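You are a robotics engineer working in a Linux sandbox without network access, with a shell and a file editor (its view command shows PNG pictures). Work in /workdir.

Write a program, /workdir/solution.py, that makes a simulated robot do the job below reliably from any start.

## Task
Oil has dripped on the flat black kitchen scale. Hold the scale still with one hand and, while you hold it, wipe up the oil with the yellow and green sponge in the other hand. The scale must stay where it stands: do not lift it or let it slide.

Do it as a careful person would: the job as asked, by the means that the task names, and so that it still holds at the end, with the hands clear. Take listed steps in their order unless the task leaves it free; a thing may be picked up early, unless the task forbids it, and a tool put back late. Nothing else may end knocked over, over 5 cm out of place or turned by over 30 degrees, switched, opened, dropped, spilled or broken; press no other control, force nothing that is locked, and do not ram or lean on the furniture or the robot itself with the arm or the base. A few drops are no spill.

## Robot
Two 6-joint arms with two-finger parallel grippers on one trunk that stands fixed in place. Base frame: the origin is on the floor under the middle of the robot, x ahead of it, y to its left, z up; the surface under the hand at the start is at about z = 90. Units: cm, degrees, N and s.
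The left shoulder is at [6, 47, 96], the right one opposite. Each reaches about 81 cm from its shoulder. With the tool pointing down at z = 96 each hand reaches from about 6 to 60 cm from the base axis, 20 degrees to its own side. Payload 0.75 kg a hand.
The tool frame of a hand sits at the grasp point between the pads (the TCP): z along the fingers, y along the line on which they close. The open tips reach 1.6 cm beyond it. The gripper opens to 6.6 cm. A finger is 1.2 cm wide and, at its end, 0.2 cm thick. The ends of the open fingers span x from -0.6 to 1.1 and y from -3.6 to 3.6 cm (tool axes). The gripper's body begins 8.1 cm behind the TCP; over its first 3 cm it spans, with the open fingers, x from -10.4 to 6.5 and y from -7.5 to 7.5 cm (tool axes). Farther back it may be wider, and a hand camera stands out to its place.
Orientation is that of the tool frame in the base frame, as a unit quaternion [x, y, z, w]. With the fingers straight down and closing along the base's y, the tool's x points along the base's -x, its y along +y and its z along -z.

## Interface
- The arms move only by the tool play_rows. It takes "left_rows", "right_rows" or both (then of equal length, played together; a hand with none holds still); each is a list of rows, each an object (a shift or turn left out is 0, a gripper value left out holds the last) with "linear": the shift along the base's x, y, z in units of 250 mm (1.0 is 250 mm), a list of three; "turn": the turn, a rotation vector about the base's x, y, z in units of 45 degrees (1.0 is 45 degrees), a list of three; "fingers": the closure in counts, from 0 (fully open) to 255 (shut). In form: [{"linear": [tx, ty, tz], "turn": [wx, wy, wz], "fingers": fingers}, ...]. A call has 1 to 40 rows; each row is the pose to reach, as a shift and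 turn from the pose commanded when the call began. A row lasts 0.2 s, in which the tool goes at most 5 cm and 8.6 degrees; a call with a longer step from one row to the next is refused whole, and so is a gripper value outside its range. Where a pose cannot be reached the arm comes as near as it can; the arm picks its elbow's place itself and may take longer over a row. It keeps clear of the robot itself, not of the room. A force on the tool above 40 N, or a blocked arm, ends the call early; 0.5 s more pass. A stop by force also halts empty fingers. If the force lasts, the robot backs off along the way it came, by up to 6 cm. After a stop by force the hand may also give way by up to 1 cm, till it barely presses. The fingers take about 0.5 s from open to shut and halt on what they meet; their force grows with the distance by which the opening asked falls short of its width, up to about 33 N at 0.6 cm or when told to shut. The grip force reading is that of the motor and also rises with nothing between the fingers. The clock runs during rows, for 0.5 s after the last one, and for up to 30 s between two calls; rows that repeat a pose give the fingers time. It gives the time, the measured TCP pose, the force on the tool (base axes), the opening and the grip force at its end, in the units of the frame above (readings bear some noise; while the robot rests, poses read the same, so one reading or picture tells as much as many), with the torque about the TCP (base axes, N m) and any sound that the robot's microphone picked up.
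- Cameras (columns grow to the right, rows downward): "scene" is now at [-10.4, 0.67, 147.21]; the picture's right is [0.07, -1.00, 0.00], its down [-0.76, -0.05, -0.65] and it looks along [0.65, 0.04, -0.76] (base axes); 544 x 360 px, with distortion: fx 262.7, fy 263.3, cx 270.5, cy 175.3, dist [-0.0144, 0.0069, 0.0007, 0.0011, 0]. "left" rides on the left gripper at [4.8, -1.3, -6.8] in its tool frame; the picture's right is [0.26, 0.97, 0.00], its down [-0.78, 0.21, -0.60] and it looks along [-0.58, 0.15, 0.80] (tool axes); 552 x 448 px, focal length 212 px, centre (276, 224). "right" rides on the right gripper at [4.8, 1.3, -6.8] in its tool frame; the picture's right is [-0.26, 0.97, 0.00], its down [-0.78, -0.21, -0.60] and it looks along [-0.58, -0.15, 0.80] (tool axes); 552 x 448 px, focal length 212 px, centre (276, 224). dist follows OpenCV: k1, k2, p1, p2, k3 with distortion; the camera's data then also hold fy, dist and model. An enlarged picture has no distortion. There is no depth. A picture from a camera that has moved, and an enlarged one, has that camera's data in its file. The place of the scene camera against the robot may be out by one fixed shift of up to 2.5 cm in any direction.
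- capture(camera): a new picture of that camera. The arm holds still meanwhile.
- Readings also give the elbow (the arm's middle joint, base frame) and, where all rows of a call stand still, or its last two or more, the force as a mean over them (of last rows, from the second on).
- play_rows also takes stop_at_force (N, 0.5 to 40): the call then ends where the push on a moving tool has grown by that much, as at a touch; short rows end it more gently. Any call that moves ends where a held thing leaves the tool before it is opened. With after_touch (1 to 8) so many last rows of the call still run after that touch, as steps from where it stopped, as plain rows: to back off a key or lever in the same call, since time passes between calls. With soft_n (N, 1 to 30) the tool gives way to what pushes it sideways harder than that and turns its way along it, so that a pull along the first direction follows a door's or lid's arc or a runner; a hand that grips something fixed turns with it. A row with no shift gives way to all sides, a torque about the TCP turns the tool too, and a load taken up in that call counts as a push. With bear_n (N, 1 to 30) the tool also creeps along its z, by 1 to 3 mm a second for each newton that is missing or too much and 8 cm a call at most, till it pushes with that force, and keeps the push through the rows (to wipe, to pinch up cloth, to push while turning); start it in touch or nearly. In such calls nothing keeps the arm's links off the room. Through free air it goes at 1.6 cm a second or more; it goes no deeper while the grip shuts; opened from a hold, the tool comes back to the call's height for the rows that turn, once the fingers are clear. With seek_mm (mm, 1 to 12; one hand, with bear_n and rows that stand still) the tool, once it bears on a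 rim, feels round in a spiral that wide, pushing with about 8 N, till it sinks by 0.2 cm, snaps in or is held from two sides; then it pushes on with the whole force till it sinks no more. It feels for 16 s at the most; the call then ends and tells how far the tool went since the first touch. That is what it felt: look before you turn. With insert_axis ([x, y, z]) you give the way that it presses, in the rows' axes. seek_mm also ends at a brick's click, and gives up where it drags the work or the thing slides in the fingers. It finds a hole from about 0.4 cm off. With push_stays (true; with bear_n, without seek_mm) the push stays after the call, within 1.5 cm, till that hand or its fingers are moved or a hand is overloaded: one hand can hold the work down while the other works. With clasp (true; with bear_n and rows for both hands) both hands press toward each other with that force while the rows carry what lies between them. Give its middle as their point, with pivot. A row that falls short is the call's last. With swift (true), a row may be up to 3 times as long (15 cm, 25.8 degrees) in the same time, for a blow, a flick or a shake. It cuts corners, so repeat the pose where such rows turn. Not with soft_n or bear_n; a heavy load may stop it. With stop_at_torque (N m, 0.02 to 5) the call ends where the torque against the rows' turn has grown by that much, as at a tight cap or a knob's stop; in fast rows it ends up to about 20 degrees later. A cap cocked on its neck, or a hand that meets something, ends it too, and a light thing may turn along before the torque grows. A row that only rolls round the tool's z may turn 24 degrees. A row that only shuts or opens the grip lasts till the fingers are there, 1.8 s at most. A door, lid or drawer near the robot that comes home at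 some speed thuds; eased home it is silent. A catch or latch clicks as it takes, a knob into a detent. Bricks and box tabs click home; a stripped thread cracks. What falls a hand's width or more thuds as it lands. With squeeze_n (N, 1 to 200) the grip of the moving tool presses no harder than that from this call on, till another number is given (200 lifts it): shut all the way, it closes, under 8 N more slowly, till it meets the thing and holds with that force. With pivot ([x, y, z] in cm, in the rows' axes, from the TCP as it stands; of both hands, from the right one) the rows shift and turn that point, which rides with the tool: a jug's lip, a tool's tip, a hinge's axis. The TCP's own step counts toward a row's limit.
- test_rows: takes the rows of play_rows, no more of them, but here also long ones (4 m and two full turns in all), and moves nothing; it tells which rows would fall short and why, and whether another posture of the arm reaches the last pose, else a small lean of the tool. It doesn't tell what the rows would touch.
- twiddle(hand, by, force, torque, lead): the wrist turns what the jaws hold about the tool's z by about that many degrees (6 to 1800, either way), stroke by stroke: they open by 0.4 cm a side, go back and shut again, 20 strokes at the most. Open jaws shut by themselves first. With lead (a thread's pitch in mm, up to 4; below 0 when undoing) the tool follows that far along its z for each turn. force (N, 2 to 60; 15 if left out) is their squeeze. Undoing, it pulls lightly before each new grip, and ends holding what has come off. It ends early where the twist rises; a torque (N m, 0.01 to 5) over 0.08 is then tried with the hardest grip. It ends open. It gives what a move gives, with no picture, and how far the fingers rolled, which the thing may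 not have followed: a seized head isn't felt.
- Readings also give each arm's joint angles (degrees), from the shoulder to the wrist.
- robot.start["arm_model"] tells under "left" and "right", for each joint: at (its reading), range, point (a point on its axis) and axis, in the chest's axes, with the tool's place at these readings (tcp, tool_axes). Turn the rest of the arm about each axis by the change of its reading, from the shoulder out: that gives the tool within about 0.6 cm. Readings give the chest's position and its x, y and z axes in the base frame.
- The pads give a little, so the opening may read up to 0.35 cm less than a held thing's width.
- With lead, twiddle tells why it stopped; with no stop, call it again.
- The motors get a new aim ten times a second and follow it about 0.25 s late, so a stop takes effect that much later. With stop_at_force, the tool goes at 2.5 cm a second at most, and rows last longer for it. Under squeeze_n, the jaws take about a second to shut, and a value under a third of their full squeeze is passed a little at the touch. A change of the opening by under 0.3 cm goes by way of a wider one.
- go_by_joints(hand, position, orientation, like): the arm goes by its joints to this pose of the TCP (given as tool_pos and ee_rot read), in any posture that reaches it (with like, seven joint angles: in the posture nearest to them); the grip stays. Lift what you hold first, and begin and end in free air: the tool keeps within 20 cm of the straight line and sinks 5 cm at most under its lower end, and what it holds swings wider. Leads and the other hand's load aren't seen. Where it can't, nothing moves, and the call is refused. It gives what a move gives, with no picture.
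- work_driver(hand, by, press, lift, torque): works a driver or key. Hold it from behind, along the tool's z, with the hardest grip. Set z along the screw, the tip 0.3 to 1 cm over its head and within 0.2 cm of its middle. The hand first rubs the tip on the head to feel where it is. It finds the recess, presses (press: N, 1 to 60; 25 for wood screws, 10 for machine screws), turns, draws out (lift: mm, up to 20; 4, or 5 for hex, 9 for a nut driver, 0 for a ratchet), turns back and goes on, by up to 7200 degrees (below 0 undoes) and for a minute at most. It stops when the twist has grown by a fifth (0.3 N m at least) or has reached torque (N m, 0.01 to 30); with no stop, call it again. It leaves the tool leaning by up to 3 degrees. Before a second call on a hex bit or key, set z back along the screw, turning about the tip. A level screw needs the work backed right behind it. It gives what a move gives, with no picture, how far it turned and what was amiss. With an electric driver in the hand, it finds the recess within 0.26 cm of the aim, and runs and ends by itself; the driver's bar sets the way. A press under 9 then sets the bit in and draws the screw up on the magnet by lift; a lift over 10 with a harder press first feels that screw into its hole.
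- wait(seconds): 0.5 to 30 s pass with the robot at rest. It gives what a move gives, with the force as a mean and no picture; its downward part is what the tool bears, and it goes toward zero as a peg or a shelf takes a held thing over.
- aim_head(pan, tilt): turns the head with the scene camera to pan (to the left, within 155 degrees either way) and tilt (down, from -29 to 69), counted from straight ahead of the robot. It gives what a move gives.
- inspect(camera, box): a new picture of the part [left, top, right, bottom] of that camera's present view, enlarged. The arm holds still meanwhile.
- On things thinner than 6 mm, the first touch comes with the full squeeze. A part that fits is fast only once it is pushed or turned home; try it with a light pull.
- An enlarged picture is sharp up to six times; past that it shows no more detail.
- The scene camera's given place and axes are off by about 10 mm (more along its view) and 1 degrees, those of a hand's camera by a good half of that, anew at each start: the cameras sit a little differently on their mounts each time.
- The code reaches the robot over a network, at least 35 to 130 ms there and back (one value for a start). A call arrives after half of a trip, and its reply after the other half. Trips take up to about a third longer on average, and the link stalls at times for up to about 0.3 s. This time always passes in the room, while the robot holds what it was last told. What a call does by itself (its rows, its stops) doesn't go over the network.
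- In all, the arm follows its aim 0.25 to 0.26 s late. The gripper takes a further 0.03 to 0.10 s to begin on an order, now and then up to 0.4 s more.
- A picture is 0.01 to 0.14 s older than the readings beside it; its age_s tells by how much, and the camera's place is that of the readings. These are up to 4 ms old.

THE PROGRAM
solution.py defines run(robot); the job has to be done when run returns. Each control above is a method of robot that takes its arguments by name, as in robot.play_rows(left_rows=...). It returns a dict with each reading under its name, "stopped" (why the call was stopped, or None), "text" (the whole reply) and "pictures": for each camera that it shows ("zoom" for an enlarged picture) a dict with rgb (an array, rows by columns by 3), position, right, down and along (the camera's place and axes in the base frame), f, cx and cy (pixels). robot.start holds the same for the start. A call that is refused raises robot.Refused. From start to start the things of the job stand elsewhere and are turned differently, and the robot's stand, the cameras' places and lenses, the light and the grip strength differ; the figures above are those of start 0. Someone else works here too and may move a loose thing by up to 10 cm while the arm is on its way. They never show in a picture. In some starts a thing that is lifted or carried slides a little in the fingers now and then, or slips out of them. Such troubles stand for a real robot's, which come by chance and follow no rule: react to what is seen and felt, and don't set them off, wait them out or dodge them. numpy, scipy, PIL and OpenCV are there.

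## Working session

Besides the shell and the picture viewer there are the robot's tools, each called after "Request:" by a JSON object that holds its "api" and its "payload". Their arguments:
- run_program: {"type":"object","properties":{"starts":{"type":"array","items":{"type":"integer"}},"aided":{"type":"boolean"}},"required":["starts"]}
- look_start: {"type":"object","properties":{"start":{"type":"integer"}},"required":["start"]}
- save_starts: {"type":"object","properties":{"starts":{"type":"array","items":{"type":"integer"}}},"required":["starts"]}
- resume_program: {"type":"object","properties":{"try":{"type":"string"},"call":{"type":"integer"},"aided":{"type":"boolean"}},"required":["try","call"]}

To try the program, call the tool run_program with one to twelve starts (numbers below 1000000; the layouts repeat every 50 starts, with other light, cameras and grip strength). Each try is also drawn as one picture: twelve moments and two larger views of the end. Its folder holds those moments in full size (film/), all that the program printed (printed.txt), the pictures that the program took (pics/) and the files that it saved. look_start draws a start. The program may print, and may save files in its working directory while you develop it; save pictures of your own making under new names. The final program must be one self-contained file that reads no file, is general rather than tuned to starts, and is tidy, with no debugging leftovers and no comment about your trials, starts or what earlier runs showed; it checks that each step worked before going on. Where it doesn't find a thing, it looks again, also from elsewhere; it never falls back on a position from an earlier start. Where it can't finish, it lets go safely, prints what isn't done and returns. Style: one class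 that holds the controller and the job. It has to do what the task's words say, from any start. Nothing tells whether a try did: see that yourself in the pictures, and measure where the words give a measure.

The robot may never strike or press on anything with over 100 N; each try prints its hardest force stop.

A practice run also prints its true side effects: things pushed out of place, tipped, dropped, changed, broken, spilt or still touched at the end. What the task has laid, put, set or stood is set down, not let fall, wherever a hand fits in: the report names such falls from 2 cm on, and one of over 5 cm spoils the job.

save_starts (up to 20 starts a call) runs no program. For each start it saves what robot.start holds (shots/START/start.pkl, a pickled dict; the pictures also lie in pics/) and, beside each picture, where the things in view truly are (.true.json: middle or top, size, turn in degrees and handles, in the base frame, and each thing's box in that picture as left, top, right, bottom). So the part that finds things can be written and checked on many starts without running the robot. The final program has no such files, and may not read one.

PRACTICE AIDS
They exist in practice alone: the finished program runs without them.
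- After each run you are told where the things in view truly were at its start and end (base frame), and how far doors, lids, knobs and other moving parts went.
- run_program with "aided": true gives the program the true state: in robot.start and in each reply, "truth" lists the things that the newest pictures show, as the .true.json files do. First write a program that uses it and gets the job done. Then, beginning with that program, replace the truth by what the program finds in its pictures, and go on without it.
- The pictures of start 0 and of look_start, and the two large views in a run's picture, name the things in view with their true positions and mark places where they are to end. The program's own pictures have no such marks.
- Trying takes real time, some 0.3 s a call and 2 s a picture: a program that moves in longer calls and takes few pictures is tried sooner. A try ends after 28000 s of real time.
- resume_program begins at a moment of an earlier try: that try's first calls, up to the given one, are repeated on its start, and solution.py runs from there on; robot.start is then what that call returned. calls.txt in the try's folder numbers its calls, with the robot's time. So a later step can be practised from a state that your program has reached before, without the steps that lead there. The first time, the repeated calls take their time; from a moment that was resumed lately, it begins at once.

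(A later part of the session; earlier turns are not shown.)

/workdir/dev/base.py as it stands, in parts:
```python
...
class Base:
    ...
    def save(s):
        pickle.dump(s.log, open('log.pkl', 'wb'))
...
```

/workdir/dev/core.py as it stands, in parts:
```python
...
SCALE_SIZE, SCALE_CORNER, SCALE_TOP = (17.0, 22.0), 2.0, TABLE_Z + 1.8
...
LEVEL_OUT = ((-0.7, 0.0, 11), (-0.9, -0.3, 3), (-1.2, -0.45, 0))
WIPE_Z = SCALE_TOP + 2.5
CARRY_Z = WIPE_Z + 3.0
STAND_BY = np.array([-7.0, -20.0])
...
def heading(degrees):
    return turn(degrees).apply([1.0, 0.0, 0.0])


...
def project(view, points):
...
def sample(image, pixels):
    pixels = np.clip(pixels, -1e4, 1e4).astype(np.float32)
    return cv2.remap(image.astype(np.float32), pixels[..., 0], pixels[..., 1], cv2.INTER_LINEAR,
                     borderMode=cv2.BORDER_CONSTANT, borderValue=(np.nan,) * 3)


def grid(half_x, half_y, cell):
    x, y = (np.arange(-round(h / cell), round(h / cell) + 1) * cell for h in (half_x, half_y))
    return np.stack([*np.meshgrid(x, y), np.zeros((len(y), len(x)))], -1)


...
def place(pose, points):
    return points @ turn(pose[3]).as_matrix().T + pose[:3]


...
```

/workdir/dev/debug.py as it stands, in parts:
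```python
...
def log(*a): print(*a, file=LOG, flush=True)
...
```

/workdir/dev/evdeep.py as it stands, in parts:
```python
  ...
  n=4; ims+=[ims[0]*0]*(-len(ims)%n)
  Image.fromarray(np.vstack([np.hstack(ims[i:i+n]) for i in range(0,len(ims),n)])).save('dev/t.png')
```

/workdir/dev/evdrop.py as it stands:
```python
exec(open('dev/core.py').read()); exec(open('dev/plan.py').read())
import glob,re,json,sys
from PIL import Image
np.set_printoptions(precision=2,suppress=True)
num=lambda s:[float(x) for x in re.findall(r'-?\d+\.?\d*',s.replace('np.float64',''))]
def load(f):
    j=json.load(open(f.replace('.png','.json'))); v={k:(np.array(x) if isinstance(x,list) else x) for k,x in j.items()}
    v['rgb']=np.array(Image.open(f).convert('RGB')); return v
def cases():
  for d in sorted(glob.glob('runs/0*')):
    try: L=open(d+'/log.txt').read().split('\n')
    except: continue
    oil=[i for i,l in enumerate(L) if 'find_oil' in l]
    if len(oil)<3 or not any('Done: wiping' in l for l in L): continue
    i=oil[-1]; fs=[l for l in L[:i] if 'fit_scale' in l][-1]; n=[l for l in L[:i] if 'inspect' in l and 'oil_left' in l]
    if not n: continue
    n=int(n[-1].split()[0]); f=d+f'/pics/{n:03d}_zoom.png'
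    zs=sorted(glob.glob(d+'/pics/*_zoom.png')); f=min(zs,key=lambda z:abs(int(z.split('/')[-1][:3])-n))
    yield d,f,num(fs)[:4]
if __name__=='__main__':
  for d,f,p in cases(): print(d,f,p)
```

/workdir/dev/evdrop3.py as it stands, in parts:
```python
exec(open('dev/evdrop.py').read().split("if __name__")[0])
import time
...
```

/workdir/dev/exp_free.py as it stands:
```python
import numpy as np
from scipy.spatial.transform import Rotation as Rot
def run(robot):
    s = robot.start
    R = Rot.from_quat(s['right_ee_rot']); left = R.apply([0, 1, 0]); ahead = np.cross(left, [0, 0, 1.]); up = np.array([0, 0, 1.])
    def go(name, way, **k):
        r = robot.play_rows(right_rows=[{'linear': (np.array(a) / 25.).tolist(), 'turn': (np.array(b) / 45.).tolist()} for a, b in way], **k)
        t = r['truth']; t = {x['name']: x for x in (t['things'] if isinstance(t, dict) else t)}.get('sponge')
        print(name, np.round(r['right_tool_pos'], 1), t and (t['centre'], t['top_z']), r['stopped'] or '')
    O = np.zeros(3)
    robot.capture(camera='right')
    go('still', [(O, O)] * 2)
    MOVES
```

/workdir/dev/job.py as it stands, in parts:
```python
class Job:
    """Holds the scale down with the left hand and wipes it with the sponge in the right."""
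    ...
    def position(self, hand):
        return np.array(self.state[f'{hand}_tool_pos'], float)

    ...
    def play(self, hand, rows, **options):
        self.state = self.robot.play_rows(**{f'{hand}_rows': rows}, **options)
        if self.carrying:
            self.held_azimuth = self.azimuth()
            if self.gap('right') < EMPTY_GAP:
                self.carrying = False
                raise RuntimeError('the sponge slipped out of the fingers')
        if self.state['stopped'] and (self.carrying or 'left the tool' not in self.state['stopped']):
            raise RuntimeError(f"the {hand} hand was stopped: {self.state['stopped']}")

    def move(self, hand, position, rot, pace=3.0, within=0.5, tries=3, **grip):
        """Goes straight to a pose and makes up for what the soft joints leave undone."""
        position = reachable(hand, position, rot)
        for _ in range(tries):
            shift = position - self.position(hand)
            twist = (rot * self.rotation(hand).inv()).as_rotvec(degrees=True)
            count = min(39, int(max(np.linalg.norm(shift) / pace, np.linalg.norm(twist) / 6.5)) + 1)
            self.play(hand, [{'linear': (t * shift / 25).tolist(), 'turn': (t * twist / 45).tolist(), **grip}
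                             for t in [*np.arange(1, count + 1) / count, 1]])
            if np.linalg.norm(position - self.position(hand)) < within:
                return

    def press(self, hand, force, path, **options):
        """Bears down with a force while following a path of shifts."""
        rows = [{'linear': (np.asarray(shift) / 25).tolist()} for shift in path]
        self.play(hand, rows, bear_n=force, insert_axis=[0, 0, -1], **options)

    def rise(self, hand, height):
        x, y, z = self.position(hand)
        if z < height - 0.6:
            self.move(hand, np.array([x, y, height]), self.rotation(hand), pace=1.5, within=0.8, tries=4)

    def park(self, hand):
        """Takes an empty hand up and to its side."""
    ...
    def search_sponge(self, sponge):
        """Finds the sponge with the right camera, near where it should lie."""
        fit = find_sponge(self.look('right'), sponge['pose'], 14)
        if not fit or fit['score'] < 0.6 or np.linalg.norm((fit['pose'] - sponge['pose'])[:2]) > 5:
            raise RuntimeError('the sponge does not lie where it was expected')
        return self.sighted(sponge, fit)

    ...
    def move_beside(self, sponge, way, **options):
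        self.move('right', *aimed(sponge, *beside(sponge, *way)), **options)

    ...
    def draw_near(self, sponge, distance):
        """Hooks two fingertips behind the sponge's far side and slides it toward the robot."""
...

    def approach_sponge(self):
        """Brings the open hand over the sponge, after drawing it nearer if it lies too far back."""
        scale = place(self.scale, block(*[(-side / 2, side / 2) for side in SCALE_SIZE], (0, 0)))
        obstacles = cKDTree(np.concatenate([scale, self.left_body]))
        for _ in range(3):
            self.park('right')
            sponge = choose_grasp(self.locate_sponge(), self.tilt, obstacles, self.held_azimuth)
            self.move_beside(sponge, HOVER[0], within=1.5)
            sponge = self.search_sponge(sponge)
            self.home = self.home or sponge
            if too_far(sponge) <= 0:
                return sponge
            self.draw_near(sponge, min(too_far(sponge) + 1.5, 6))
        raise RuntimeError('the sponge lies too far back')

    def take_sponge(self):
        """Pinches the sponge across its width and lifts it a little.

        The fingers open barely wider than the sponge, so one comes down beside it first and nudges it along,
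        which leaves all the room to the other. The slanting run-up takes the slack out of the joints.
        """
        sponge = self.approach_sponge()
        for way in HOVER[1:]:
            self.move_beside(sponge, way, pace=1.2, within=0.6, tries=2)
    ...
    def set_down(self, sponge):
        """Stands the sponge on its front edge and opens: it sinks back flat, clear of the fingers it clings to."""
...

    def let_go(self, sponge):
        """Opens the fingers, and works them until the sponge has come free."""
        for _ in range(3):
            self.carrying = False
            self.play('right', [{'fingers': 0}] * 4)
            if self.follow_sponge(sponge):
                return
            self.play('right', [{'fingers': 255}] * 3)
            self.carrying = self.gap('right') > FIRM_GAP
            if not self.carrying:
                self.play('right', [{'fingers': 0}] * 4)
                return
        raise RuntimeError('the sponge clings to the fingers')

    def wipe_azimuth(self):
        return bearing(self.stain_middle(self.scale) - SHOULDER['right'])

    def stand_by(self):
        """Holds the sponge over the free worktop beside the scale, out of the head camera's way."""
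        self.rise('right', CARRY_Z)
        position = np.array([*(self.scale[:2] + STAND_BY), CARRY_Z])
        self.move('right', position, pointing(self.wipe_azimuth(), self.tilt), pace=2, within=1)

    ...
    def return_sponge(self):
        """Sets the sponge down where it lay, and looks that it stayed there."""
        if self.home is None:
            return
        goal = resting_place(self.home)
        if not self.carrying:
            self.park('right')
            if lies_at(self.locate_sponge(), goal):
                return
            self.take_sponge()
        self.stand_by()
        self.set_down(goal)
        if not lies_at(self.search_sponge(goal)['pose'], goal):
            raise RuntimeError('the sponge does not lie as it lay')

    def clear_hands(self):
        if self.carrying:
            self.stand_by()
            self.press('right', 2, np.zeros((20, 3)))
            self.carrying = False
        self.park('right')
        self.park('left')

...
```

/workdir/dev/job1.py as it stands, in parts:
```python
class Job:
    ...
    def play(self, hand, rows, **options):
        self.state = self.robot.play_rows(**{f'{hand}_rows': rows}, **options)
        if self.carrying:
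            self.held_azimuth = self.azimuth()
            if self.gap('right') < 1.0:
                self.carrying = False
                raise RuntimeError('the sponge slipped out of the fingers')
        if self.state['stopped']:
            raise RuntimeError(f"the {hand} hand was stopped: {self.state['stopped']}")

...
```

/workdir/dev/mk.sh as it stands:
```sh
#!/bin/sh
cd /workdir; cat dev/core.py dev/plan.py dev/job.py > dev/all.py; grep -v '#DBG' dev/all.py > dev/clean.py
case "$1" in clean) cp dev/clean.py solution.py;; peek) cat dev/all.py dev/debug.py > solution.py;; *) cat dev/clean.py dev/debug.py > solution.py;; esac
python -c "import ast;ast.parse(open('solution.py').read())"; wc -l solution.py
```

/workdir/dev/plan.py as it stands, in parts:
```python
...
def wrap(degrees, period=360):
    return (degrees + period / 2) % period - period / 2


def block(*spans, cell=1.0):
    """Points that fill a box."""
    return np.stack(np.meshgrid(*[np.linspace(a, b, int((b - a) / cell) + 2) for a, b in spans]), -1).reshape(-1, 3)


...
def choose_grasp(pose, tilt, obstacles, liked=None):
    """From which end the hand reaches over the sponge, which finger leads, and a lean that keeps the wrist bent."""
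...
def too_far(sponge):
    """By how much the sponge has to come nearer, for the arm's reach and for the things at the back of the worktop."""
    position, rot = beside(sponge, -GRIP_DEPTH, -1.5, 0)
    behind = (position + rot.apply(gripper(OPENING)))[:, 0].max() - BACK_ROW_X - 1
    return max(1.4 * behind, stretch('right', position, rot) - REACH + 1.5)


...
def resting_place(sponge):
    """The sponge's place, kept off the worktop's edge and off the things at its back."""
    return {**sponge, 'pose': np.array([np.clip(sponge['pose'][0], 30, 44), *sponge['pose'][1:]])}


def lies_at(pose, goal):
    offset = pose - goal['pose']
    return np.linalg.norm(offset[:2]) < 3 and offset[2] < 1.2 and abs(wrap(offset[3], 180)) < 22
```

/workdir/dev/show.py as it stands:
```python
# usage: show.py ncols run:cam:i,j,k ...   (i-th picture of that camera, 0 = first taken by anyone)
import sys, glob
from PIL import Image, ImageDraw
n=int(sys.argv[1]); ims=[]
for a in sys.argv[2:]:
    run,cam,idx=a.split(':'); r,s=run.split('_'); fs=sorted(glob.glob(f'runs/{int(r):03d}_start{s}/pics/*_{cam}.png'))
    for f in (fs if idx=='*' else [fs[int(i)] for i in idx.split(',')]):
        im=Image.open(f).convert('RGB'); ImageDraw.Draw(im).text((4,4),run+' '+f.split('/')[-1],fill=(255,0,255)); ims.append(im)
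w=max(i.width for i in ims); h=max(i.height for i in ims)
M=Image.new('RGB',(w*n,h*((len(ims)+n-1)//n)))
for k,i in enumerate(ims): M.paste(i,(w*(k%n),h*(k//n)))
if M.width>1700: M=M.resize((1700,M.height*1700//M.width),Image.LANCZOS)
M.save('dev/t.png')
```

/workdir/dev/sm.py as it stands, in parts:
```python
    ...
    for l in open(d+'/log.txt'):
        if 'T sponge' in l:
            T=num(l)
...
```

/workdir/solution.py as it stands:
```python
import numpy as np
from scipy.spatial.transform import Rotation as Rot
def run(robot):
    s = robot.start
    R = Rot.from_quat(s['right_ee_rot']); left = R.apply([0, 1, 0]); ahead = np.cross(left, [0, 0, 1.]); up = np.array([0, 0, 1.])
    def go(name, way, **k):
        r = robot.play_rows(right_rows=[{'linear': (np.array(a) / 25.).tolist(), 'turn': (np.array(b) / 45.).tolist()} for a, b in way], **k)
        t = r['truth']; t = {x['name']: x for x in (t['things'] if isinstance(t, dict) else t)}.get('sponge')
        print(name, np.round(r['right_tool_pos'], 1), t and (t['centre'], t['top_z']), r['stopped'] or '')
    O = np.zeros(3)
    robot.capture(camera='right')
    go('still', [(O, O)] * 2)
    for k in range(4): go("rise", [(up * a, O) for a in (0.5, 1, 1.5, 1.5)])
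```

Request:
{"api": "resume_program", "payload": {"try": "023_start78", "call": 94, "aided": true}}

```text
start 78: the program ran to its end; ended at 147 s after 8 calls; force stops 0; side effects: kitchen scale is still touched; picture: runs/025_start78/film.png
truly, at the start (base frame, cm): sponge middle [36.9, -26.7, 91.6]; kitchen scale middle [43.0, 5.0, 90.9], turned -90.0 degrees; kitchen scale tare button middle [34.4, -0.5, 91.9], slid to -0.0 (shut 0.0, open 0.2); cordless stick blender middle [67.5, -38.5, 108.5], turned -90.0 degrees; jug of lye solution middle [64.0, 30.0, 97.2], turned 110.0 degrees
truly, at the end (base frame, cm): sponge middle [37.8, -27.8, 91.6]; kitchen scale middle [43.2, 4.9, 90.9], turned -90.0 degrees; kitchen scale tare button middle [34.6, -0.7, 91.9], slid to -0.0 (shut 0.0, open 0.2); saucepan of soap batter middle [68.5, -31.5, 96.3], turned -90.0 degrees; cordless stick blender middle [67.5, -38.5, 108.5], turned -90.0 degrees; jug of lye solution middle [64.0, 30.0, 97.2], turned 110.0 degrees; splash goggles middle [56.6, 49.1, 91.9], turned -87.0 degrees
truly, parts that move: kitchen scale tare button slides from 0 (shut) to 2 (open) mm: -0 at the start, -0 to -0 on the way, -0 at the end
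still [ 37.4 -27.4  96.6] ([37.5, -27.9, 92.8], 95.7) 
yaw [ 37.3 -27.7  96.4] ([37.4, -28.2, 92.8], 95.5) 
roll [ 37.4 -27.4  95.7] ([37.8, -27.8, 91.6], 93.2) 
rise [ 37.2 -27.5  96.8] ([37.8, -27.8, 91.6], 93.2) 
rise [ 37.3 -27.5  98.2] ([37.8, -27.8, 91.6], 93.2) 
rise [ 37.4 -27.5  99.7] ([37.8, -27.8, 91.6], 93.2) 
rise [ 37.4 -27.4 101.2] ([37.8, -27.8, 91.6], 93.2)
```

```bash
cd /workdir && sed 's|    MOVES|    for k in range(4): go("rise", [(up * a, O) for a in (0.5, 1, 1.5, 1.5)])|' dev/exp_free.py > solution.py; grep -n "set_down" runs/021_start62/log.txt | cut -c1-120 | head -8
```

```text
107:51 71.0 move<set_down<return_sponge r [ 37.41 -14.04  97.07] st 40.7 F [-12.7, -7.8, -3.2] gap 4.11 6.2 H  
109:52 72.8 move<set_down<return_sponge r [ 38.39 -12.27  98.19] st 51.6 F [-12.9, -15.4, -5.8] gap 4.11 5.1 H  
111:53 74.4 move<set_down<return_sponge r [ 38.15 -12.16  96.73] st 50.8 F [2.9, 2.6, 6.0] gap 4.11 5.7 H  
113:54 75.9 sink<set_down<return_sponge r [ 38.22 -12.08  96.16] st 50.6 F [2.6, 1.6, 6.8] gap 4.11 5.6 H  
115:55 77.5 set_down<return_sponge r [ 38.21 -12.09  96.05] st 50.6 F [-1.4, -2.0, 4.0] gap 6.6 0.0 H  
117:56 capture follow_sponge<set_down<return_sponge right
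119:57 81.0 set_down<return_sponge r [ 38.17 -12.05  95.87] st 50.5 F [-1.4, -0.5, 4.0] gap 4.22 5.5 H  
121:58 82.6 set_down<return_sponge r [ 38.17 -12.06  95.83] st 50.5 F [-1.5, -1.3, 2.9] gap 6.6 0.1 H  
```

Request:
{"api": "resume_program", "payload": {"try": "023_start84", "call": 88, "aided": true}}

```text
start 84: the program ran to its end; ended at 140 s after 6 calls; force stops 0; side effects: kitchen scale is still touched; picture: runs/026_start84/film.png
truly, at the start (base frame, cm): sponge middle [40.2, -19.7, 91.6]; kitchen scale middle [43.6, 5.6, 90.9], turned 7.0 degrees; kitchen scale tare button middle [50.1, -2.3, 91.9], slid to -0.0 (shut 0.0, open 0.2); jug of lye solution middle [64.0, 30.0, 97.2], turned 110.0 degrees; cordless stick blender middle [67.5, -38.5, 108.5], turned -90.0 degrees
truly, at the end (base frame, cm): sponge middle [41.0, -17.5, 91.6]; kitchen scale middle [43.7, 5.5, 90.9], turned 7.0 degrees; kitchen scale tare button middle [50.2, -2.4, 91.9], slid to -0.0 (shut 0.0, open 0.2); jug of lye solution middle [64.0, 30.0, 97.2], turned 110.0 degrees; saucepan of soap batter middle [68.5, -31.4, 96.3], turned -90.0 degrees; cordless stick blender middle [67.5, -38.5, 108.5], turned -90.0 degrees; splash goggles middle [56.6, 49.1, 91.9], turned -87.0 degrees; lab beaker middle [80.0, 10.2, 94.7], turned -90.0 degrees
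truly, parts that move: kitchen scale tare button slides from 0 (shut) to 2 (open) mm: -0 at the start, -0 to -0 on the way, -0 at the end
still [ 39.5 -19.   95.9] ([39.5, -17.9, 92.8], 95.6) 
rise [ 39.4 -18.9  96.7] ([39.6, -17.9, 93.3], 96.5) 
rise [ 39.4 -18.9  97.8] ([40.8, -17.5, 91.7], 93.4) 
rise [ 39.4 -18.9  99. ] ([41.0, -17.5, 91.6], 93.2) 
rise [ 39.6 -18.8 100.5] ([41.0, -17.5, 91.6], 93.2)
```

Request:
{"api": "resume_program", "payload": {"try": "023_start78", "call": 94, "aided": true}}

```text
start 78: the program ran to its end; ended at 141 s after 6 calls; force stops 0; side effects: kitchen scale is still touched; picture: runs/027_start78/film.png
truly, at the start (base frame, cm): sponge middle [36.9, -26.7, 91.6]; kitchen scale middle [43.0, 5.0, 90.9], turned -90.0 degrees; kitchen scale tare button middle [34.4, -0.5, 91.9], slid to -0.0 (shut 0.0, open 0.2); cordless stick blender middle [67.5, -38.5, 108.5], turned -90.0 degrees; jug of lye solution middle [64.0, 30.0, 97.2], turned 110.0 degrees
truly, at the end (base frame, cm): sponge middle [35.0, -28.5, 91.6]; kitchen scale middle [43.2, 4.9, 90.9], turned -90.0 degrees; kitchen scale tare button middle [34.6, -0.7, 91.9], slid to -0.0 (shut 0.0, open 0.2); saucepan of soap batter middle [68.5, -31.5, 96.3], turned -90.0 degrees; cordless stick blender middle [67.5, -38.5, 108.5], turned -90.0 degrees; jug of lye solution middle [64.0, 30.0, 97.2], turned 110.0 degrees; splash goggles middle [56.6, 49.1, 91.9], turned -87.0 degrees
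truly, parts that move: kitchen scale tare button slides from 0 (shut) to 2 (open) mm: -0 at the start, -0 to -0 on the way, -0 at the end
still [ 37.4 -27.4  96.6] ([37.5, -27.9, 92.8], 95.7) 
rise [ 37.3 -27.6  97.1] ([37.1, -28.0, 93.2], 96.3) 
rise [ 37.3 -27.6  98.2] ([36.7, -28.2, 93.8], 97.5) 
rise [ 37.4 -27.5  99.8] ([35.0, -28.5, 91.6], 93.2) 
rise [ 37.5 -27.5 101.2] ([35.0, -28.5, 91.6], 93.2)
```

Request:
{"api": "resume_program", "payload": {"try": "022_start28", "call": 58, "aided": true}}

```text
start 28: the program ran to its end; ended at 88 s after 6 calls; force stops 0; side effects: kitchen scale is still touched; sponge is still touched; picture: runs/028_start28/film.png
truly, at the start (base frame, cm): sponge middle [36.9, -26.7, 91.6]; kitchen scale middle [43.0, 5.0, 90.9], turned -90.0 degrees; kitchen scale tare button middle [34.4, -0.5, 91.9], slid to -0.0 (shut 0.0, open 0.2); cordless stick blender middle [67.5, -38.5, 108.5], turned -90.0 degrees; saucepan of soap batter middle [68.5, -31.4, 96.3], turned -90.0 degrees; jug of lye solution middle [64.0, 30.0, 97.2], turned 110.0 degrees
truly, at the end (base frame, cm): sponge middle [37.3, -28.2, 96.8]; kitchen scale middle [43.1, 4.9, 90.9], turned -90.0 degrees; kitchen scale tare button middle [34.5, -0.6, 91.9], slid to -0.0 (shut 0.0, open 0.2); saucepan of soap batter middle [68.5, -31.4, 96.3], turned -90.0 degrees; cordless stick blender middle [67.5, -38.5, 108.5], turned -90.0 degrees; jug of lye solution middle [64.0, 30.0, 97.2], turned 110.0 degrees; splash goggles middle [56.6, 49.1, 91.9], turned -87.0 degrees
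truly, parts that move: kitchen scale tare button slides from 0 (shut) to 2 (open) mm: -0 at the start, -0 to -0 on the way, -0 at the end
still [ 37.7 -27.5  96.5] ([37.9, -28.1, 93.0], 96.0) 
rise [ 37.6 -27.6  97.1] ([37.6, -28.0, 93.4], 96.8) 
rise [ 37.6 -27.5  98.2] ([37.2, -28.3, 94.0], 97.8) 
rise [ 37.7 -27.4  99.5] ([37.3, -28.2, 95.3], 99.1) 
rise [ 37.8 -27.4 101. ] ([37.3, -28.2, 96.8], 100.6)
```

```bash
cd /workdir && sed 's|    MOVES|    for k in range(3): go("roll", [(O, a * ahead) for a in (7, 14, 14, 7, 0, -7, -14, -14, -7, 0, 0)])\n    for k in range(2): go("rise", [(up * a, O) for a in (0.8, 1.6, 2.4, 2.4)])|' dev/exp_free.py > solution.py
```

```text
(no output)
```

Request:
{"api": "resume_program", "payload": {"try": "022_start28", "call": 58, "aided": true}}

```text
start 28: the program ran to its end; ended at 93 s after 7 calls; force stops 0; side effects: kitchen scale is still touched; picture: runs/029_start28/film.png
truly, at the start (base frame, cm): sponge middle [36.9, -26.7, 91.6]; kitchen scale middle [43.0, 5.0, 90.9], turned -90.0 degrees; kitchen scale tare button middle [34.4, -0.5, 91.9], slid to -0.0 (shut 0.0, open 0.2); cordless stick blender middle [67.5, -38.5, 108.5], turned -90.0 degrees; saucepan of soap batter middle [68.5, -31.4, 96.3], turned -90.0 degrees; jug of lye solution middle [64.0, 30.0, 97.2], turned 110.0 degrees
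truly, at the end (base frame, cm): sponge middle [38.4, -27.8, 91.6]; kitchen scale middle [43.1, 4.9, 90.9], turned -90.0 degrees; kitchen scale tare button middle [34.5, -0.6, 91.9], slid to -0.0 (shut 0.0, open 0.2); saucepan of soap batter middle [68.5, -31.4, 96.3], turned -90.0 degrees; cordless stick blender middle [67.5, -38.5, 108.5], turned -90.0 degrees; jug of lye solution middle [64.0, 30.0, 97.2], turned 110.0 degrees; splash goggles middle [56.6, 49.1, 91.9], turned -87.0 degrees
truly, parts that move: kitchen scale tare button slides from 0 (shut) to 2 (open) mm: -0 at the start, -0 to -0 on the way, -0 at the end
still [ 37.7 -27.5  96.5] ([37.9, -28.1, 93.0], 96.0) 
roll [ 37.7 -27.4  95.6] ([38.4, -27.9, 91.6], 93.2) 
roll [ 37.7 -27.4  95.5] ([38.4, -27.9, 91.6], 93.2) 
roll [ 37.6 -27.4  95.4] ([38.4, -27.8, 91.6], 93.2) 
rise [ 37.5 -27.6  97.3] ([38.4, -27.8, 91.6], 93.2) 
rise [ 37.7 -27.5  99.8] ([38.4, -27.8, 91.6], 93.2)
```

Request:
{"api": "resume_program", "payload": {"try": "021_start62", "call": 55, "aided": true}}

```text
start 62: the program ran to its end; ended at 90 s after 7 calls; force stops 0; side effects: kitchen scale is still touched; picture: runs/030_start62/film.png
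truly, at the start (base frame, cm): sponge middle [38.5, -13.3, 91.6]; kitchen scale middle [43.8, 5.3, 90.9], turned 86.0 degrees; kitchen scale tare button middle [52.7, 10.2, 91.9], slid to -0.0 (shut 0.0, open 0.2); cordless stick blender middle [67.5, -38.5, 108.5], turned -90.0 degrees; jug of lye solution middle [64.0, 30.0, 97.2], turned 110.0 degrees; saucepan of soap batter middle [68.5, -31.4, 96.3], turned -90.0 degrees
truly, at the end (base frame, cm): sponge middle [39.1, -11.8, 91.6]; kitchen scale middle [43.9, 5.2, 90.9], turned 86.0 degrees; kitchen scale tare button middle [52.8, 10.2, 91.9], slid to -0.0 (shut 0.0, open 0.2); jug of lye solution middle [64.0, 30.0, 97.2], turned 110.0 degrees; saucepan of soap batter middle [68.5, -31.4, 96.3], turned -90.0 degrees; splash goggles middle [56.6, 49.1, 91.9], turned -87.0 degrees; cordless stick blender middle [67.5, -38.5, 108.5], turned -90.0 degrees; lab beaker middle [80.0, 10.2, 94.7], turned -90.0 degrees
truly, parts that move: kitchen scale tare button slides from 0 (shut) to 2 (open) mm: -0 at the start, -0 to -0 on the way, -0 at the end
still [ 38.2 -12.1  96. ] ([38.7, -11.9, 93.9], 97.8) 
roll [ 37.9 -12.1  95.8] ([38.9, -11.8, 91.6], 93.2) 
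roll [ 37.9 -12.1  95.7] ([39.0, -11.8, 91.6], 93.2) 
roll [ 38.  -12.1  95.7] ([39.1, -11.8, 91.6], 93.2) 
rise [ 38.  -12.1  97.3] ([39.1, -11.8, 91.6], 93.2) 
rise [ 38.1 -12.   99.5] ([39.1, -11.8, 91.6], 93.2)
```

Request:
{"api": "resume_program", "payload": {"try": "023_start84", "call": 88, "aided": true}}

```text
start 84: the program ran to its end; ended at 146 s after 7 calls; force stops 0; side effects: kitchen scale is still touched; picture: runs/031_start84/film.png
truly, at the start (base frame, cm): sponge middle [40.2, -19.7, 91.6]; kitchen scale middle [43.6, 5.6, 90.9], turned 7.0 degrees; kitchen scale tare button middle [50.1, -2.3, 91.9], slid to -0.0 (shut 0.0, open 0.2); jug of lye solution middle [64.0, 30.0, 97.2], turned 110.0 degrees; cordless stick blender middle [67.5, -38.5, 108.5], turned -90.0 degrees
truly, at the end (base frame, cm): sponge middle [39.8, -17.2, 91.6]; kitchen scale middle [43.7, 5.5, 90.9], turned 7.0 degrees; kitchen scale tare button middle [50.2, -2.4, 91.9], slid to -0.0 (shut 0.0, open 0.2); jug of lye solution middle [64.0, 30.0, 97.2], turned 110.0 degrees; saucepan of soap batter middle [68.5, -31.4, 96.3], turned -90.0 degrees; cordless stick blender middle [67.5, -38.5, 108.5], turned -90.0 degrees; splash goggles middle [56.6, 49.1, 91.9], turned -87.0 degrees; lab beaker middle [80.0, 10.2, 94.7], turned -90.0 degrees
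truly, parts that move: kitchen scale tare button slides from 0 (shut) to 2 (open) mm: -0 at the start, -0 to -0 on the way, -0 at the end
still [ 39.5 -19.   95.9] ([39.5, -17.9, 92.8], 95.6) 
roll [ 39.3 -18.9  95.6] ([39.6, -17.1, 91.6], 93.2) 
roll [ 39.4 -19.   95.6] ([39.7, -17.2, 91.6], 93.2) 
roll [ 39.2 -19.   95.6] ([39.8, -17.2, 91.6], 93.2) 
rise [ 39.4 -18.9  97.4] ([39.8, -17.2, 91.6], 93.2) 
rise [ 39.4 -18.9  99.2] ([39.8, -17.2, 91.6], 93.2)
```

```bash
cd /workdir && python - <<'E'
c=open('dev/core.py').read()
c=c.replace("WIPE_Z = SCALE_TOP + 2.5","ROCKING = (7, 14, 14, 7, 0, -7, -14, -14, -7, 0, 0)\nWIPE_Z = SCALE_TOP + 2.5")
open('dev/core.py','w').write(c)
j=open('dev/job.py').read()
j=j.replace("if self.state['stopped'] and (self.carrying or 'left the tool' not in self.state['stopped']):","if self.state['stopped']:")
a=j.index("    def let_go"); b=j.index("    def wipe_azimuth")
j=j[:a]+'''    def let_go(self, sponge):
        """Opens the fingers, and rocks them if the sponge is not seen to lie flat."""
        self.carrying = False
        self.play('right', [{'fingers': 0}] * 4)
        for _ in range(3):
            if self.follow_sponge(sponge):
                return
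            self.play('right', [{'turn': (roll * heading(sponge['pose'][3]) / 45).tolist()} for roll in ROCKING])

'''+j[b:]
j=j.replace("""            if np.linalg.norm(position - self.position(hand)) < within:
                return
""","""            miss = np.linalg.norm(position - self.position(hand))
            if miss < within:
                return
        if miss > 4:
            raise RuntimeError(f'the {hand} hand did not get where it was sent')
""")
j=j.replace("""        if self.carrying:
            self.stand_by()
            self.press('right', 2, np.zeros((20, 3)))
            self.carrying = False
        self.park('right')
        self.park('left')
""","""        \"\"\"Takes both hands away; a sponge that is still held is first set down beside the scale.\"\"\"
        if self.carrying:
            self.carrying = False
            pose = [*(self.scale[:2] + STAND_BY), self.home['pose'][2], self.wipe_azimuth()]
            self.rise('right', CARRY_Z)
            self.set_down({**self.home, 'pose': np.array(pose)})
        self.park('left')
        self.park('right')
""")
open('dev/job.py','w').write(j)
open('dev/inject_move.py','w').write('''

def case(j): return int(abs(j.robot.start['right_tool_pos'][1]) * 100)
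_ls, _lsp, _fs = Job.locate_scale, Job.locate_sponge, Job.follow_sponge
def locate_scale(j):
    _ls(j)
    if not hasattr(j, 'm1'):
        j.m1 = d = (3, 6, 10)[case(j) % 3] * heading(case(j) * 37 % 360); log('>> INJECT scale', d)
        j.scale_seen = j.scale_seen + [*d, 0]
def locate_sponge(j):
    p = _lsp(j)
    if not hasattr(j, 'm2') and case(j) % 2:
        j.m2 = d = (4, 7, 10)[case(j) // 3 % 3] * heading(case(j) * 53 % 360); log('>> INJECT sponge', d)
        p = p + [*d, 20]
    return p
def follow_sponge(j, s):
    if not hasattr(j, 'm2'):
        j.m2 = d = (2, 4, 8)[case(j) // 3 % 3] * heading(case(j) * 53 % 360); log('>> INJECT late', d)
        s = {**s, 'pose': s['pose'] + [*d, 0]}
    return _fs(j, s)
Job.locate_scale, Job.locate_sponge, Job.follow_sponge = locate_scale, locate_sponge, follow_sponge
''')
E
dev/mk.sh; cat dev/inject_move.py >> solution.py
```

```text
878 solution.py
```

Request:
{"api": "run_program", "payload": {"starts": [52,57,61,65,69,73,79,83], "aided": true}}

```text
start 52: the program ran to its end; ended at 131 s after 89 calls; force stops 0; side effects: none; picture: runs/032_start52/film.png
truly, at the start (base frame, cm): sponge middle [46.9, -18.8, 91.6]; kitchen scale middle [42.0, 3.3, 90.9], turned -40.0 degrees; kitchen scale tare button middle [40.7, -6.8, 91.9], slid to -0.0 (shut 0.0, open 0.2); probe thermometer middle [58.0, -92.1, 90.9], turned -90.0 degrees; jug of lye solution middle [64.0, 30.0, 97.2], turned 110.0 degrees
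truly, at the end (base frame, cm): sponge middle [44.3, -19.7, 91.6]; kitchen scale middle [42.0, 3.2, 90.9], turned -41.0 degrees; splash goggles middle [56.6, 49.1, 91.9], turned -87.0 degrees; jug of lye solution middle [64.0, 30.0, 97.2], turned 110.0 degrees; cordless stick blender middle [67.5, -38.5, 108.5], turned -90.0 degrees; kitchen scale tare button middle [40.6, -6.9, 91.9], slid to -0.0 (shut 0.0, open 0.2); lid middle [68.0, 54.0, 113.3], turned -70.0 degrees; saucepan of soap batter middle [68.5, -31.5, 96.3], turned -90.0 degrees
truly, parts that move: kitchen scale tare button slides from 0 (shut) to 2 (open) mm: -0 at the start, -0 to -0 on the way, -0 at the end; induction plate heat dial turns from 210 (shut) to 0 (open) degrees: 210 at the start, 210 to 210 on the way, 210 at the end
Setback: the sponge has moved.
Setback: the scale is not seen where it stood.
Done: wiping up the oil.
Done: putting the sponge back.
Done: taking the hands away.

start 57: the program ran to its end; ended at 132 s after 89 calls; force stops 0; side effects: none; picture: runs/032_start57/film.png
truly, at the start (base frame, cm): sponge middle [41.4, -10.7, 91.6]; kitchen scale middle [42.8, 7.0, 90.9], turned 168.0 degrees; kitchen scale tare button middle [39.3, 16.6, 91.9], slid to -0.0 (shut 0.0, open 0.2); jug of lye solution middle [64.0, 30.0, 97.2], turned 110.0 degrees; splash goggles middle [56.6, 49.1, 91.9], turned -87.0 degrees
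truly, at the end (base frame, cm): sponge middle [41.5, -10.8, 91.6]; kitchen scale middle [42.8, 7.0, 90.9], turned 168.0 degrees; kitchen scale tare button middle [39.3, 16.6, 91.9], slid to -0.0 (shut 0.0, open 0.2); splash goggles middle [56.6, 49.1, 91.9], turned -87.0 degrees; jug of lye solution middle [64.0, 30.0, 97.2], turned 110.0 degrees; cordless stick blender middle [67.5, -38.5, 108.5], turned -90.0 degrees; saucepan of soap batter middle [68.5, -31.5, 96.3], turned -90.0 degrees; lid middle [68.0, 54.0, 113.3], turned -70.0 degrees
truly, parts that move: kitchen scale tare button slides from 0 (shut) to 2 (open) mm: -0 at the start, -0 to -0 on the way, -0 at the end; induction plate heat dial turns from 210 (shut) to 0 (open) degrees: 210 at the start, 210 to 210 on the way, 210 at the end
Setback: the sponge does not lie where it was expected.
Setback: the scale is not seen where it stood.
Done: wiping up the oil.
Done: putting the sponge back.
Done: taking the hands away.

start 61: the program ran to its end; ended at 128 s after 90 calls; force stops 0; side effects: none; picture: runs/032_start61/film.png
truly, at the start (base frame, cm): sponge middle [33.8, -22.9, 91.6]; kitchen scale middle [42.0, 11.1, 90.9], turned -6.0 degrees; kitchen scale tare button middle [46.5, 2.0, 91.9], slid to -0.0 (shut 0.0, open 0.2)
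truly, at the end (base frame, cm): sponge middle [33.8, -22.1, 91.6]; kitchen scale middle [42.0, 11.1, 90.9], turned -6.0 degrees; splash goggles middle [56.6, 54.1, 91.9], turned -87.0 degrees; jug of lye solution middle [64.0, 35.0, 97.2], turned 110.0 degrees; cordless stick blender middle [67.5, -33.5, 108.5], turned -90.0 degrees; kitchen scale tare button middle [46.6, 1.9, 91.9], slid to -0.0 (shut 0.0, open 0.2)
truly, parts that move: kitchen scale tare button slides from 0 (shut) to 2 (open) mm: -0 at the start, -0 to -0 on the way, -0 at the end
Setback: the sponge has moved.
Setback: the scale is not seen where it stood.
Done: wiping up the oil.
Done: putting the sponge back.
Done: taking the hands away.

start 65: the program ran to its end; ended at 108 s after 75 calls; force stops 0; side effects: none; picture: runs/032_start65/film.png
truly, at the start (base frame, cm): sponge middle [46.9, -13.2, 91.6]; kitchen scale middle [44.6, 4.1, 90.9], turned -85.0 degrees; kitchen scale tare button middle [36.5, -2.2, 91.9], slid to -0.0 (shut 0.0, open 0.2); probe thermometer middle [58.0, -92.1, 90.9], turned -90.0 degrees; jug of lye solution middle [64.0, 30.0, 97.2], turned 110.0 degrees
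truly, at the end (base frame, cm): sponge middle [44.5, -13.2, 91.6]; kitchen scale middle [44.6, 4.0, 90.9], turned -85.0 degrees; splash goggles middle [56.6, 49.1, 91.9], turned -87.0 degrees; jug of lye solution middle [64.0, 30.0, 97.2], turned 110.0 degrees; cordless stick blender middle [67.5, -38.5, 108.5], turned -90.0 degrees; kitchen scale tare button middle [36.6, -2.2, 91.9], slid to -0.0 (shut 0.0, open 0.2); saucepan of soap batter middle [68.5, -31.5, 96.3], turned -90.0 degrees
truly, parts that move: kitchen scale tare button slides from 0 (shut) to 2 (open) mm: -0 at the start, -0 to -0 on the way, -0 at the end
Setback: the left camera does not see the scale where it was expected.
Setback: the sponge does not lie where it was expected.
Done: wiping up the oil.
Done: putting the sponge back.
Done: taking the hands away.

start 69: the program ran to its end; ended at 126 s after 88 calls; force stops 0; side effects: none; picture: runs/032_start69/film.png
truly, at the start (base frame, cm): sponge middle [27.7, -19.4, 91.6]; kitchen scale middle [41.9, 4.0, 90.9], turned 104.0 degrees; kitchen scale tare button middle [48.9, 11.4, 91.9], slid to -0.0 (shut 0.0, open 0.2); jug of lye solution middle [64.0, 30.0, 97.2], turned 110.0 degrees
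truly, at the end (base frame, cm): sponge middle [29.6, -18.6, 91.6]; kitchen scale middle [42.0, 3.9, 90.9], turned 104.0 degrees; kitchen scale tare button middle [49.0, 11.3, 91.9], slid to -0.0 (shut 0.0, open 0.2); splash goggles middle [56.6, 49.1, 91.9], turned -87.0 degrees; cordless stick blender middle [67.5, -38.5, 108.5], turned -90.0 degrees; jug of lye solution middle [64.0, 30.0, 97.2], turned 110.0 degrees; saucepan of soap batter middle [68.5, -31.4, 96.3], turned -90.0 degrees
truly, parts that move: kitchen scale tare button slides from 0 (shut) to 2 (open) mm: -0 at the start, -0 to -0 on the way, -0 at the end
Setback: the sponge does not lie where it was expected.
Setback: the scale is not seen where it stood.
Done: wiping up the oil.
Done: putting the sponge back.
Done: taking the hands away.

start 73: the program ran to its end; ended at 111 s after 76 calls; force stops 0; side effects: none; picture: runs/032_start73/film.png
truly, at the start (base frame, cm): sponge middle [42.4, -19.8, 91.6]; kitchen scale middle [49.1, 10.5, 90.9], turned 60.0 degrees; kitchen scale tare button middle [59.3, 11.0, 91.9], slid to -0.0 (shut 0.0, open 0.2)
truly, at the end (base frame, cm): sponge middle [42.2, -20.8, 91.6]; kitchen scale middle [49.1, 10.5, 90.9], turned 60.0 degrees; splash goggles middle [61.6, 54.1, 91.9], turned -87.0 degrees; kitchen scale tare button middle [59.3, 10.9, 91.9], slid to -0.0 (shut 0.0, open 0.2); jug of lye solution middle [69.0, 35.0, 97.2], turned 110.0 degrees; cordless stick blender middle [72.5, -33.5, 108.5], turned -90.0 degrees
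truly, parts that move: kitchen scale tare button slides from 0 (shut) to 2 (open) mm: -0 at the start, -0 to -0 on the way, -0 at the end
Setback: the left camera does not see the scale where it was expected.
Setback: the sponge does not lie where it was expected.
Done: wiping up the oil.
Done: putting the sponge back.
Done: taking the hands away.

start 79: the program ran to its end; ended at 123 s after 87 calls; force stops 0; side effects: none; picture: runs/032_start79/film.png
truly, at the start (base frame, cm): sponge middle [27.2, -22.3, 91.6]; kitchen scale middle [41.6, -0.4, 90.9], turned -50.0 degrees; kitchen scale tare button middle [38.5, -10.1, 91.9], slid to -0.0 (shut 0.0, open 0.2); cordless stick blender middle [67.5, -43.5, 108.5], turned -90.0 degrees; saucepan of soap batter middle [68.5, -36.4, 96.3], turned -90.0 degrees; jug of lye solution middle [64.0, 25.0, 97.2], turned 110.0 degrees
truly, at the end (base frame, cm): sponge middle [31.1, -22.3, 91.6]; kitchen scale middle [41.6, -0.4, 90.9], turned -51.0 degrees; splash goggles middle [56.6, 44.1, 91.9], turned -87.0 degrees; kitchen scale tare button middle [38.4, -10.1, 91.9], slid to -0.0 (shut 0.0, open 0.2); cordless stick blender middle [67.5, -43.5, 108.5], turned -90.0 degrees; jug of lye solution middle [64.0, 25.0, 97.2], turned 110.0 degrees; lid middle [68.0, 49.0, 113.3], turned -70.0 degrees; bottle of olive oil middle [68.0, 49.0, 101.9], turned -70.0 degrees; saucepan of soap batter middle [68.5, -36.4, 96.3], turned -90.0 degrees
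truly, parts that move: kitchen scale tare button slides from 0 (shut) to 2 (open) mm: -0 at the start, -0 to -0 on the way, -0 at the end; induction plate heat dial turns from 210 (shut) to 0 (open) degrees: 210 at the start, 210 to 210 on the way, 210 at the end
Setback: the sponge does not lie where it was expected.
Setback: the scale is not seen where it stood.
Done: wiping up the oil.
Done: putting the sponge back.
Done: taking the hands away.

start 83: the program ran to its end; ended at 129 s after 90 calls; force stops 0; side effects: none; picture: runs/032_start83/film.png
truly, at the start (base frame, cm): sponge middle [39.0, -16.7, 91.6]; kitchen scale middle [49.1, 5.8, 90.9], turned 3.0 degrees; kitchen scale tare button middle [55.0, -2.6, 91.9], slid to -0.0 (shut 0.0, open 0.2)
truly, at the end (base frame, cm): sponge middle [38.7, -16.5, 91.6]; kitchen scale middle [49.2, 5.7, 90.9], turned 2.0 degrees; splash goggles middle [61.6, 49.1, 91.9], turned -87.0 degrees; jug of lye solution middle [69.0, 30.0, 97.2], turned 110.0 degrees; cordless stick blender middle [72.5, -38.5, 108.5], turned -90.0 degrees
truly, parts that move: kitchen scale tare button slides from 0 (shut) to 2 (open) mm: -0 at the start, -0 to -0 on the way, -0 at the end
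Setback: the sponge has moved.
Setback: the scale is not seen where it stood.
Done: wiping up the oil.
Done: putting the sponge back.
Done: taking the hands away.
```

```bash
cd /workdir && python dev/sm.py 32 | cut -c1-260; python - <<'E'
exec(open('dev/evdrop.py').read().split("def cases")[0])
ims=[]
for s in (79,69,73):
    f=sorted(glob.glob(f'runs/032_start{s}/pics/*_scene.png'))[2]; v=load(f)
    g=grid(25,30,.1)+[35,-10,90]; im=np.nan_to_num(sample(v['rgb'],project(v,g))).astype(np.uint8)
    im=np.ascontiguousarray(im.transpose(1,0,2)[::-1,::-1])
    for x in (20,25,30): r=int((60-x)*10); cv2.line(im,(0,r),(30,r),(255,0,0),1); cv2.putText(im,str(x),(32,r+4),0,.4,(255,0,0))
    ims.append(im)
Image.fromarray(np.hstack(ims)).save('dev/t.png')
E
```

```text
52: oil[19.42]
   G t32 tw-43 y-7 !!the sponge has moved.
   G t32 tw-43 y-7 roll 3.49 gap 4.16 c96.0 y-10 !!the scale is not seen where it stood. oil[19.51] oil[19.65] oil[] g4.16 | rel c94.7 t98.2 ->91.6,93.2 y-16 sc0.99 dz0.6Traceback (most recent call last):
  File "/workdir/dev/sm.py", line 15, in <module>
    if 'choose_grasp' in l: nf=0; v=num(l); out+=f'\n   G t{v[4]:.0f} tw{v[6]:.0f} y{T[4]:.0f}'
                                                                                     ~^^^
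IndexError: list index out of range
```

View /workdir/dev/t.png

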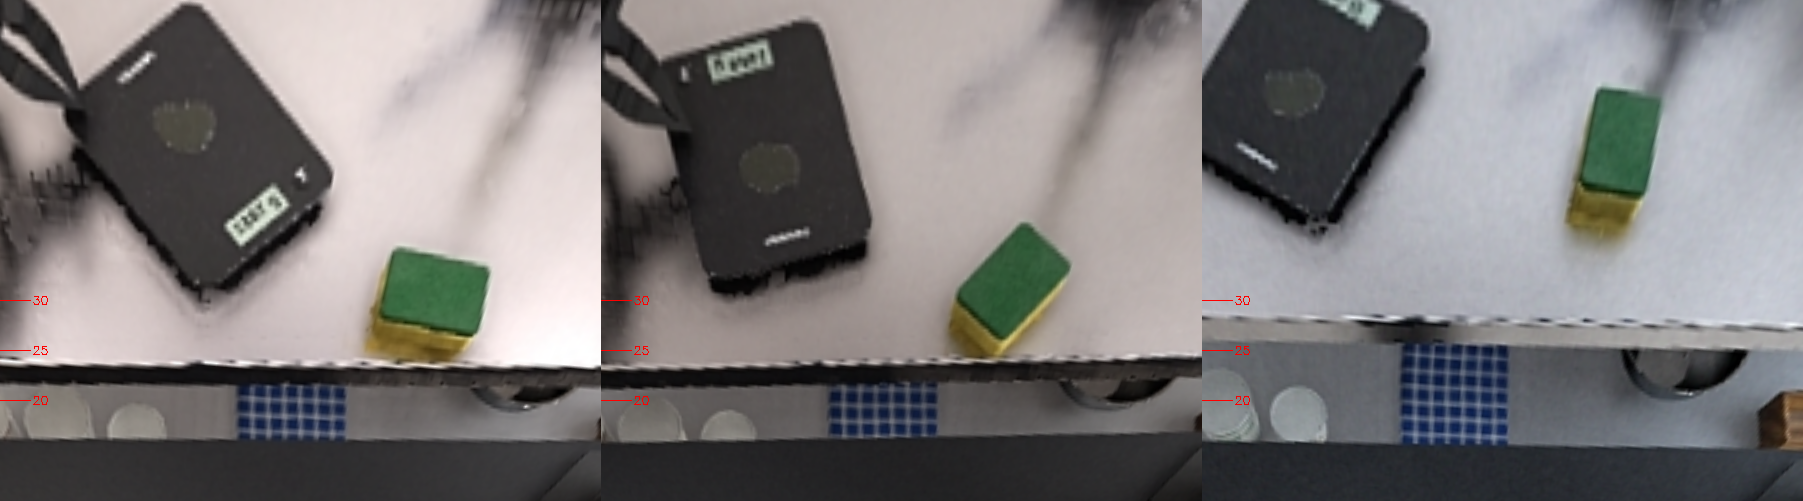

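```bash
cd /workdir && sed -i "s/if 'T sponge' in l:/if '  T sponge' in l:/" dev/sm.py && python dev/sm.py 32 | grep -v "G t.*expected.$\|moved.$" | sed 's/!!the scale is not seen where it stood.//; s/!!the left.*//' | cut -c1-200; python - <<'E'
p=open('dev/plan.py').read()
p=p.replace("np.clip(sponge['pose'][0], 30, 44)","np.clip(sponge['pose'][0], 28.5, 44)")
p=p[:p.index("def lies_at")]+'''def in_place(sponge, home):
    """Whether the sponge lies on the worktop about as it lay at first."""
    offset = sponge['pose'] - home['pose']
    return np.linalg.norm(offset[:2]) < 4.3 and offset[2] < 1.2 and abs(wrap(offset[3], 180)) < 24
'''
open('dev/plan.py','w').write(p)
j=open('dev/job.py').read()
a=j.index("    def approach_sponge"); b=j.index("    def take_sponge")
j=j[:a]+'''    def hover_over_sponge(self):
        """Finds the sponge from afar, brings the open hand over it and looks again."""
        scale = place(self.scale, block(*[(-side / 2, side / 2) for side in SCALE_SIZE], (0, 0)))
        obstacles = cKDTree(np.concatenate([scale, self.left_body]))
        self.park('right')
        sponge = choose_grasp(self.locate_sponge(), self.tilt, obstacles, self.held_azimuth)
        self.move_beside(sponge, HOVER[0], within=1.5)
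        return self.search_sponge(sponge)

    def approach_sponge(self):
        """Hovers over the sponge, after drawing it nearer if it lies too far back."""
        for _ in range(3):
            sponge = self.hover_over_sponge()
            self.home = self.home or sponge
            if too_far(sponge) <= 0:
                return sponge
            self.draw_near(sponge, min(too_far(sponge) + 1.5, 6))
        raise RuntimeError('the sponge lies too far back')

'''+j[b:]
a=j.index("        goal = resting_place(self.home)\n        if not self.carrying"); b=j.index("    def clear_hands")
j=j[:a]+'''        if not self.carrying:
            if in_place(self.hover_over_sponge(), self.home):
                return
            self.take_sponge()
        goal = resting_place(self.home)
        self.stand_by()
        self.set_down(goal)
        if not in_place(self.search_sponge(goal), self.home):
            raise RuntimeError('the sponge does not lie as it lay')

'''+j[b:]
open('dev/job.py','w').write(j)
E
python dev/show.py 4 $(for s in 52 57 61 65 69 73 79 83; do echo 32_$s:zoom:-1; done)
```

```text
52: oil[19.42]
   G t32 tw-43 y-7 roll 3.49 gap 4.16 c96.0 y-10  oil[19.51] oil[19.65] oil[] g4.16 | rel c94.7 t98.2 ->91.6,93.2 y-16 sc0.99 dz0.6
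57: oil[19.79]
   G t32 tw-41 y3 nudged sc0.98 dz-0.1 dyaw-4 roll 8.72 gap 3.63 c95.7 y-1  oil[20.17] oil[20.48] oil[] g3.5 | rel c94.6 t98.3 ->91.6,93.2 y1 sc1.00 dz-0.1
61: oil[18.67]
   G t43 tw7 y50 nudged sc0.98 dz-0.1 dyaw9 roll 1.87 gap 4.62 c96.6 y63  oil[18.46] oil[18.31] oil[] g4.62 | rel c94.3 t98.1 ->91.6,93.2 y38 sc0.96 dz0.5
65: oil[19.65] 
   G t32 tw-35 y4 nudged sc0.96 dz-0.1 dyaw-0 roll 2.63 gap 4.42 c95.5 y5 oil[19.63] oil[] g3.64 | rel c94.6 t98.2 ->91.6,93.2 y10 sc1.00 dz-0.2
69: oil[20.03]
   G t32 tw85 y-45 nudged sc0.99 dz-0.1 dyaw1 roll 3.77 gap 3.63 c95.3 y-42  oil[19.72] oil[19.77, 0.15] oil[0.12] g3.43 | rel c94.3 t97.7 ->91.6,93.2 y-47 sc1.00 dz-0.4
73: oil[19.69] 
   G t47 tw-45 y-10 nudged sc0.97 dz-0.1 dyaw-2 roll 4.04 gap 4.5 c96.5 y-14 oil[19.85] oil[] g4.5 | rel c94.6 t98.3 ->91.6,93.2 y-8 sc1.00 dz0.4
79: oil[19.52]
   G t32 tw29 y79 nudged sc0.94 dz-0.2 dyaw-1 roll 18.2 gap 3.61 c95.6 y76  oil[19.49] oil[19.53] oil[] g3.61 | rel c94.5 t98.2 ->91.6,93.2 y78 sc0.99 dz-0.3
83: oil[20.44]
   G t41 tw28 y71 nudged sc0.97 dz0.2 dyaw5 roll 3.28 gap 4.45 c95.7 y75  oil[20.43] oil[20.47] oil[] g4.45 | rel c94.4 t98.2 ->91.6,93.2 y72 sc0.97 dz0.3
```

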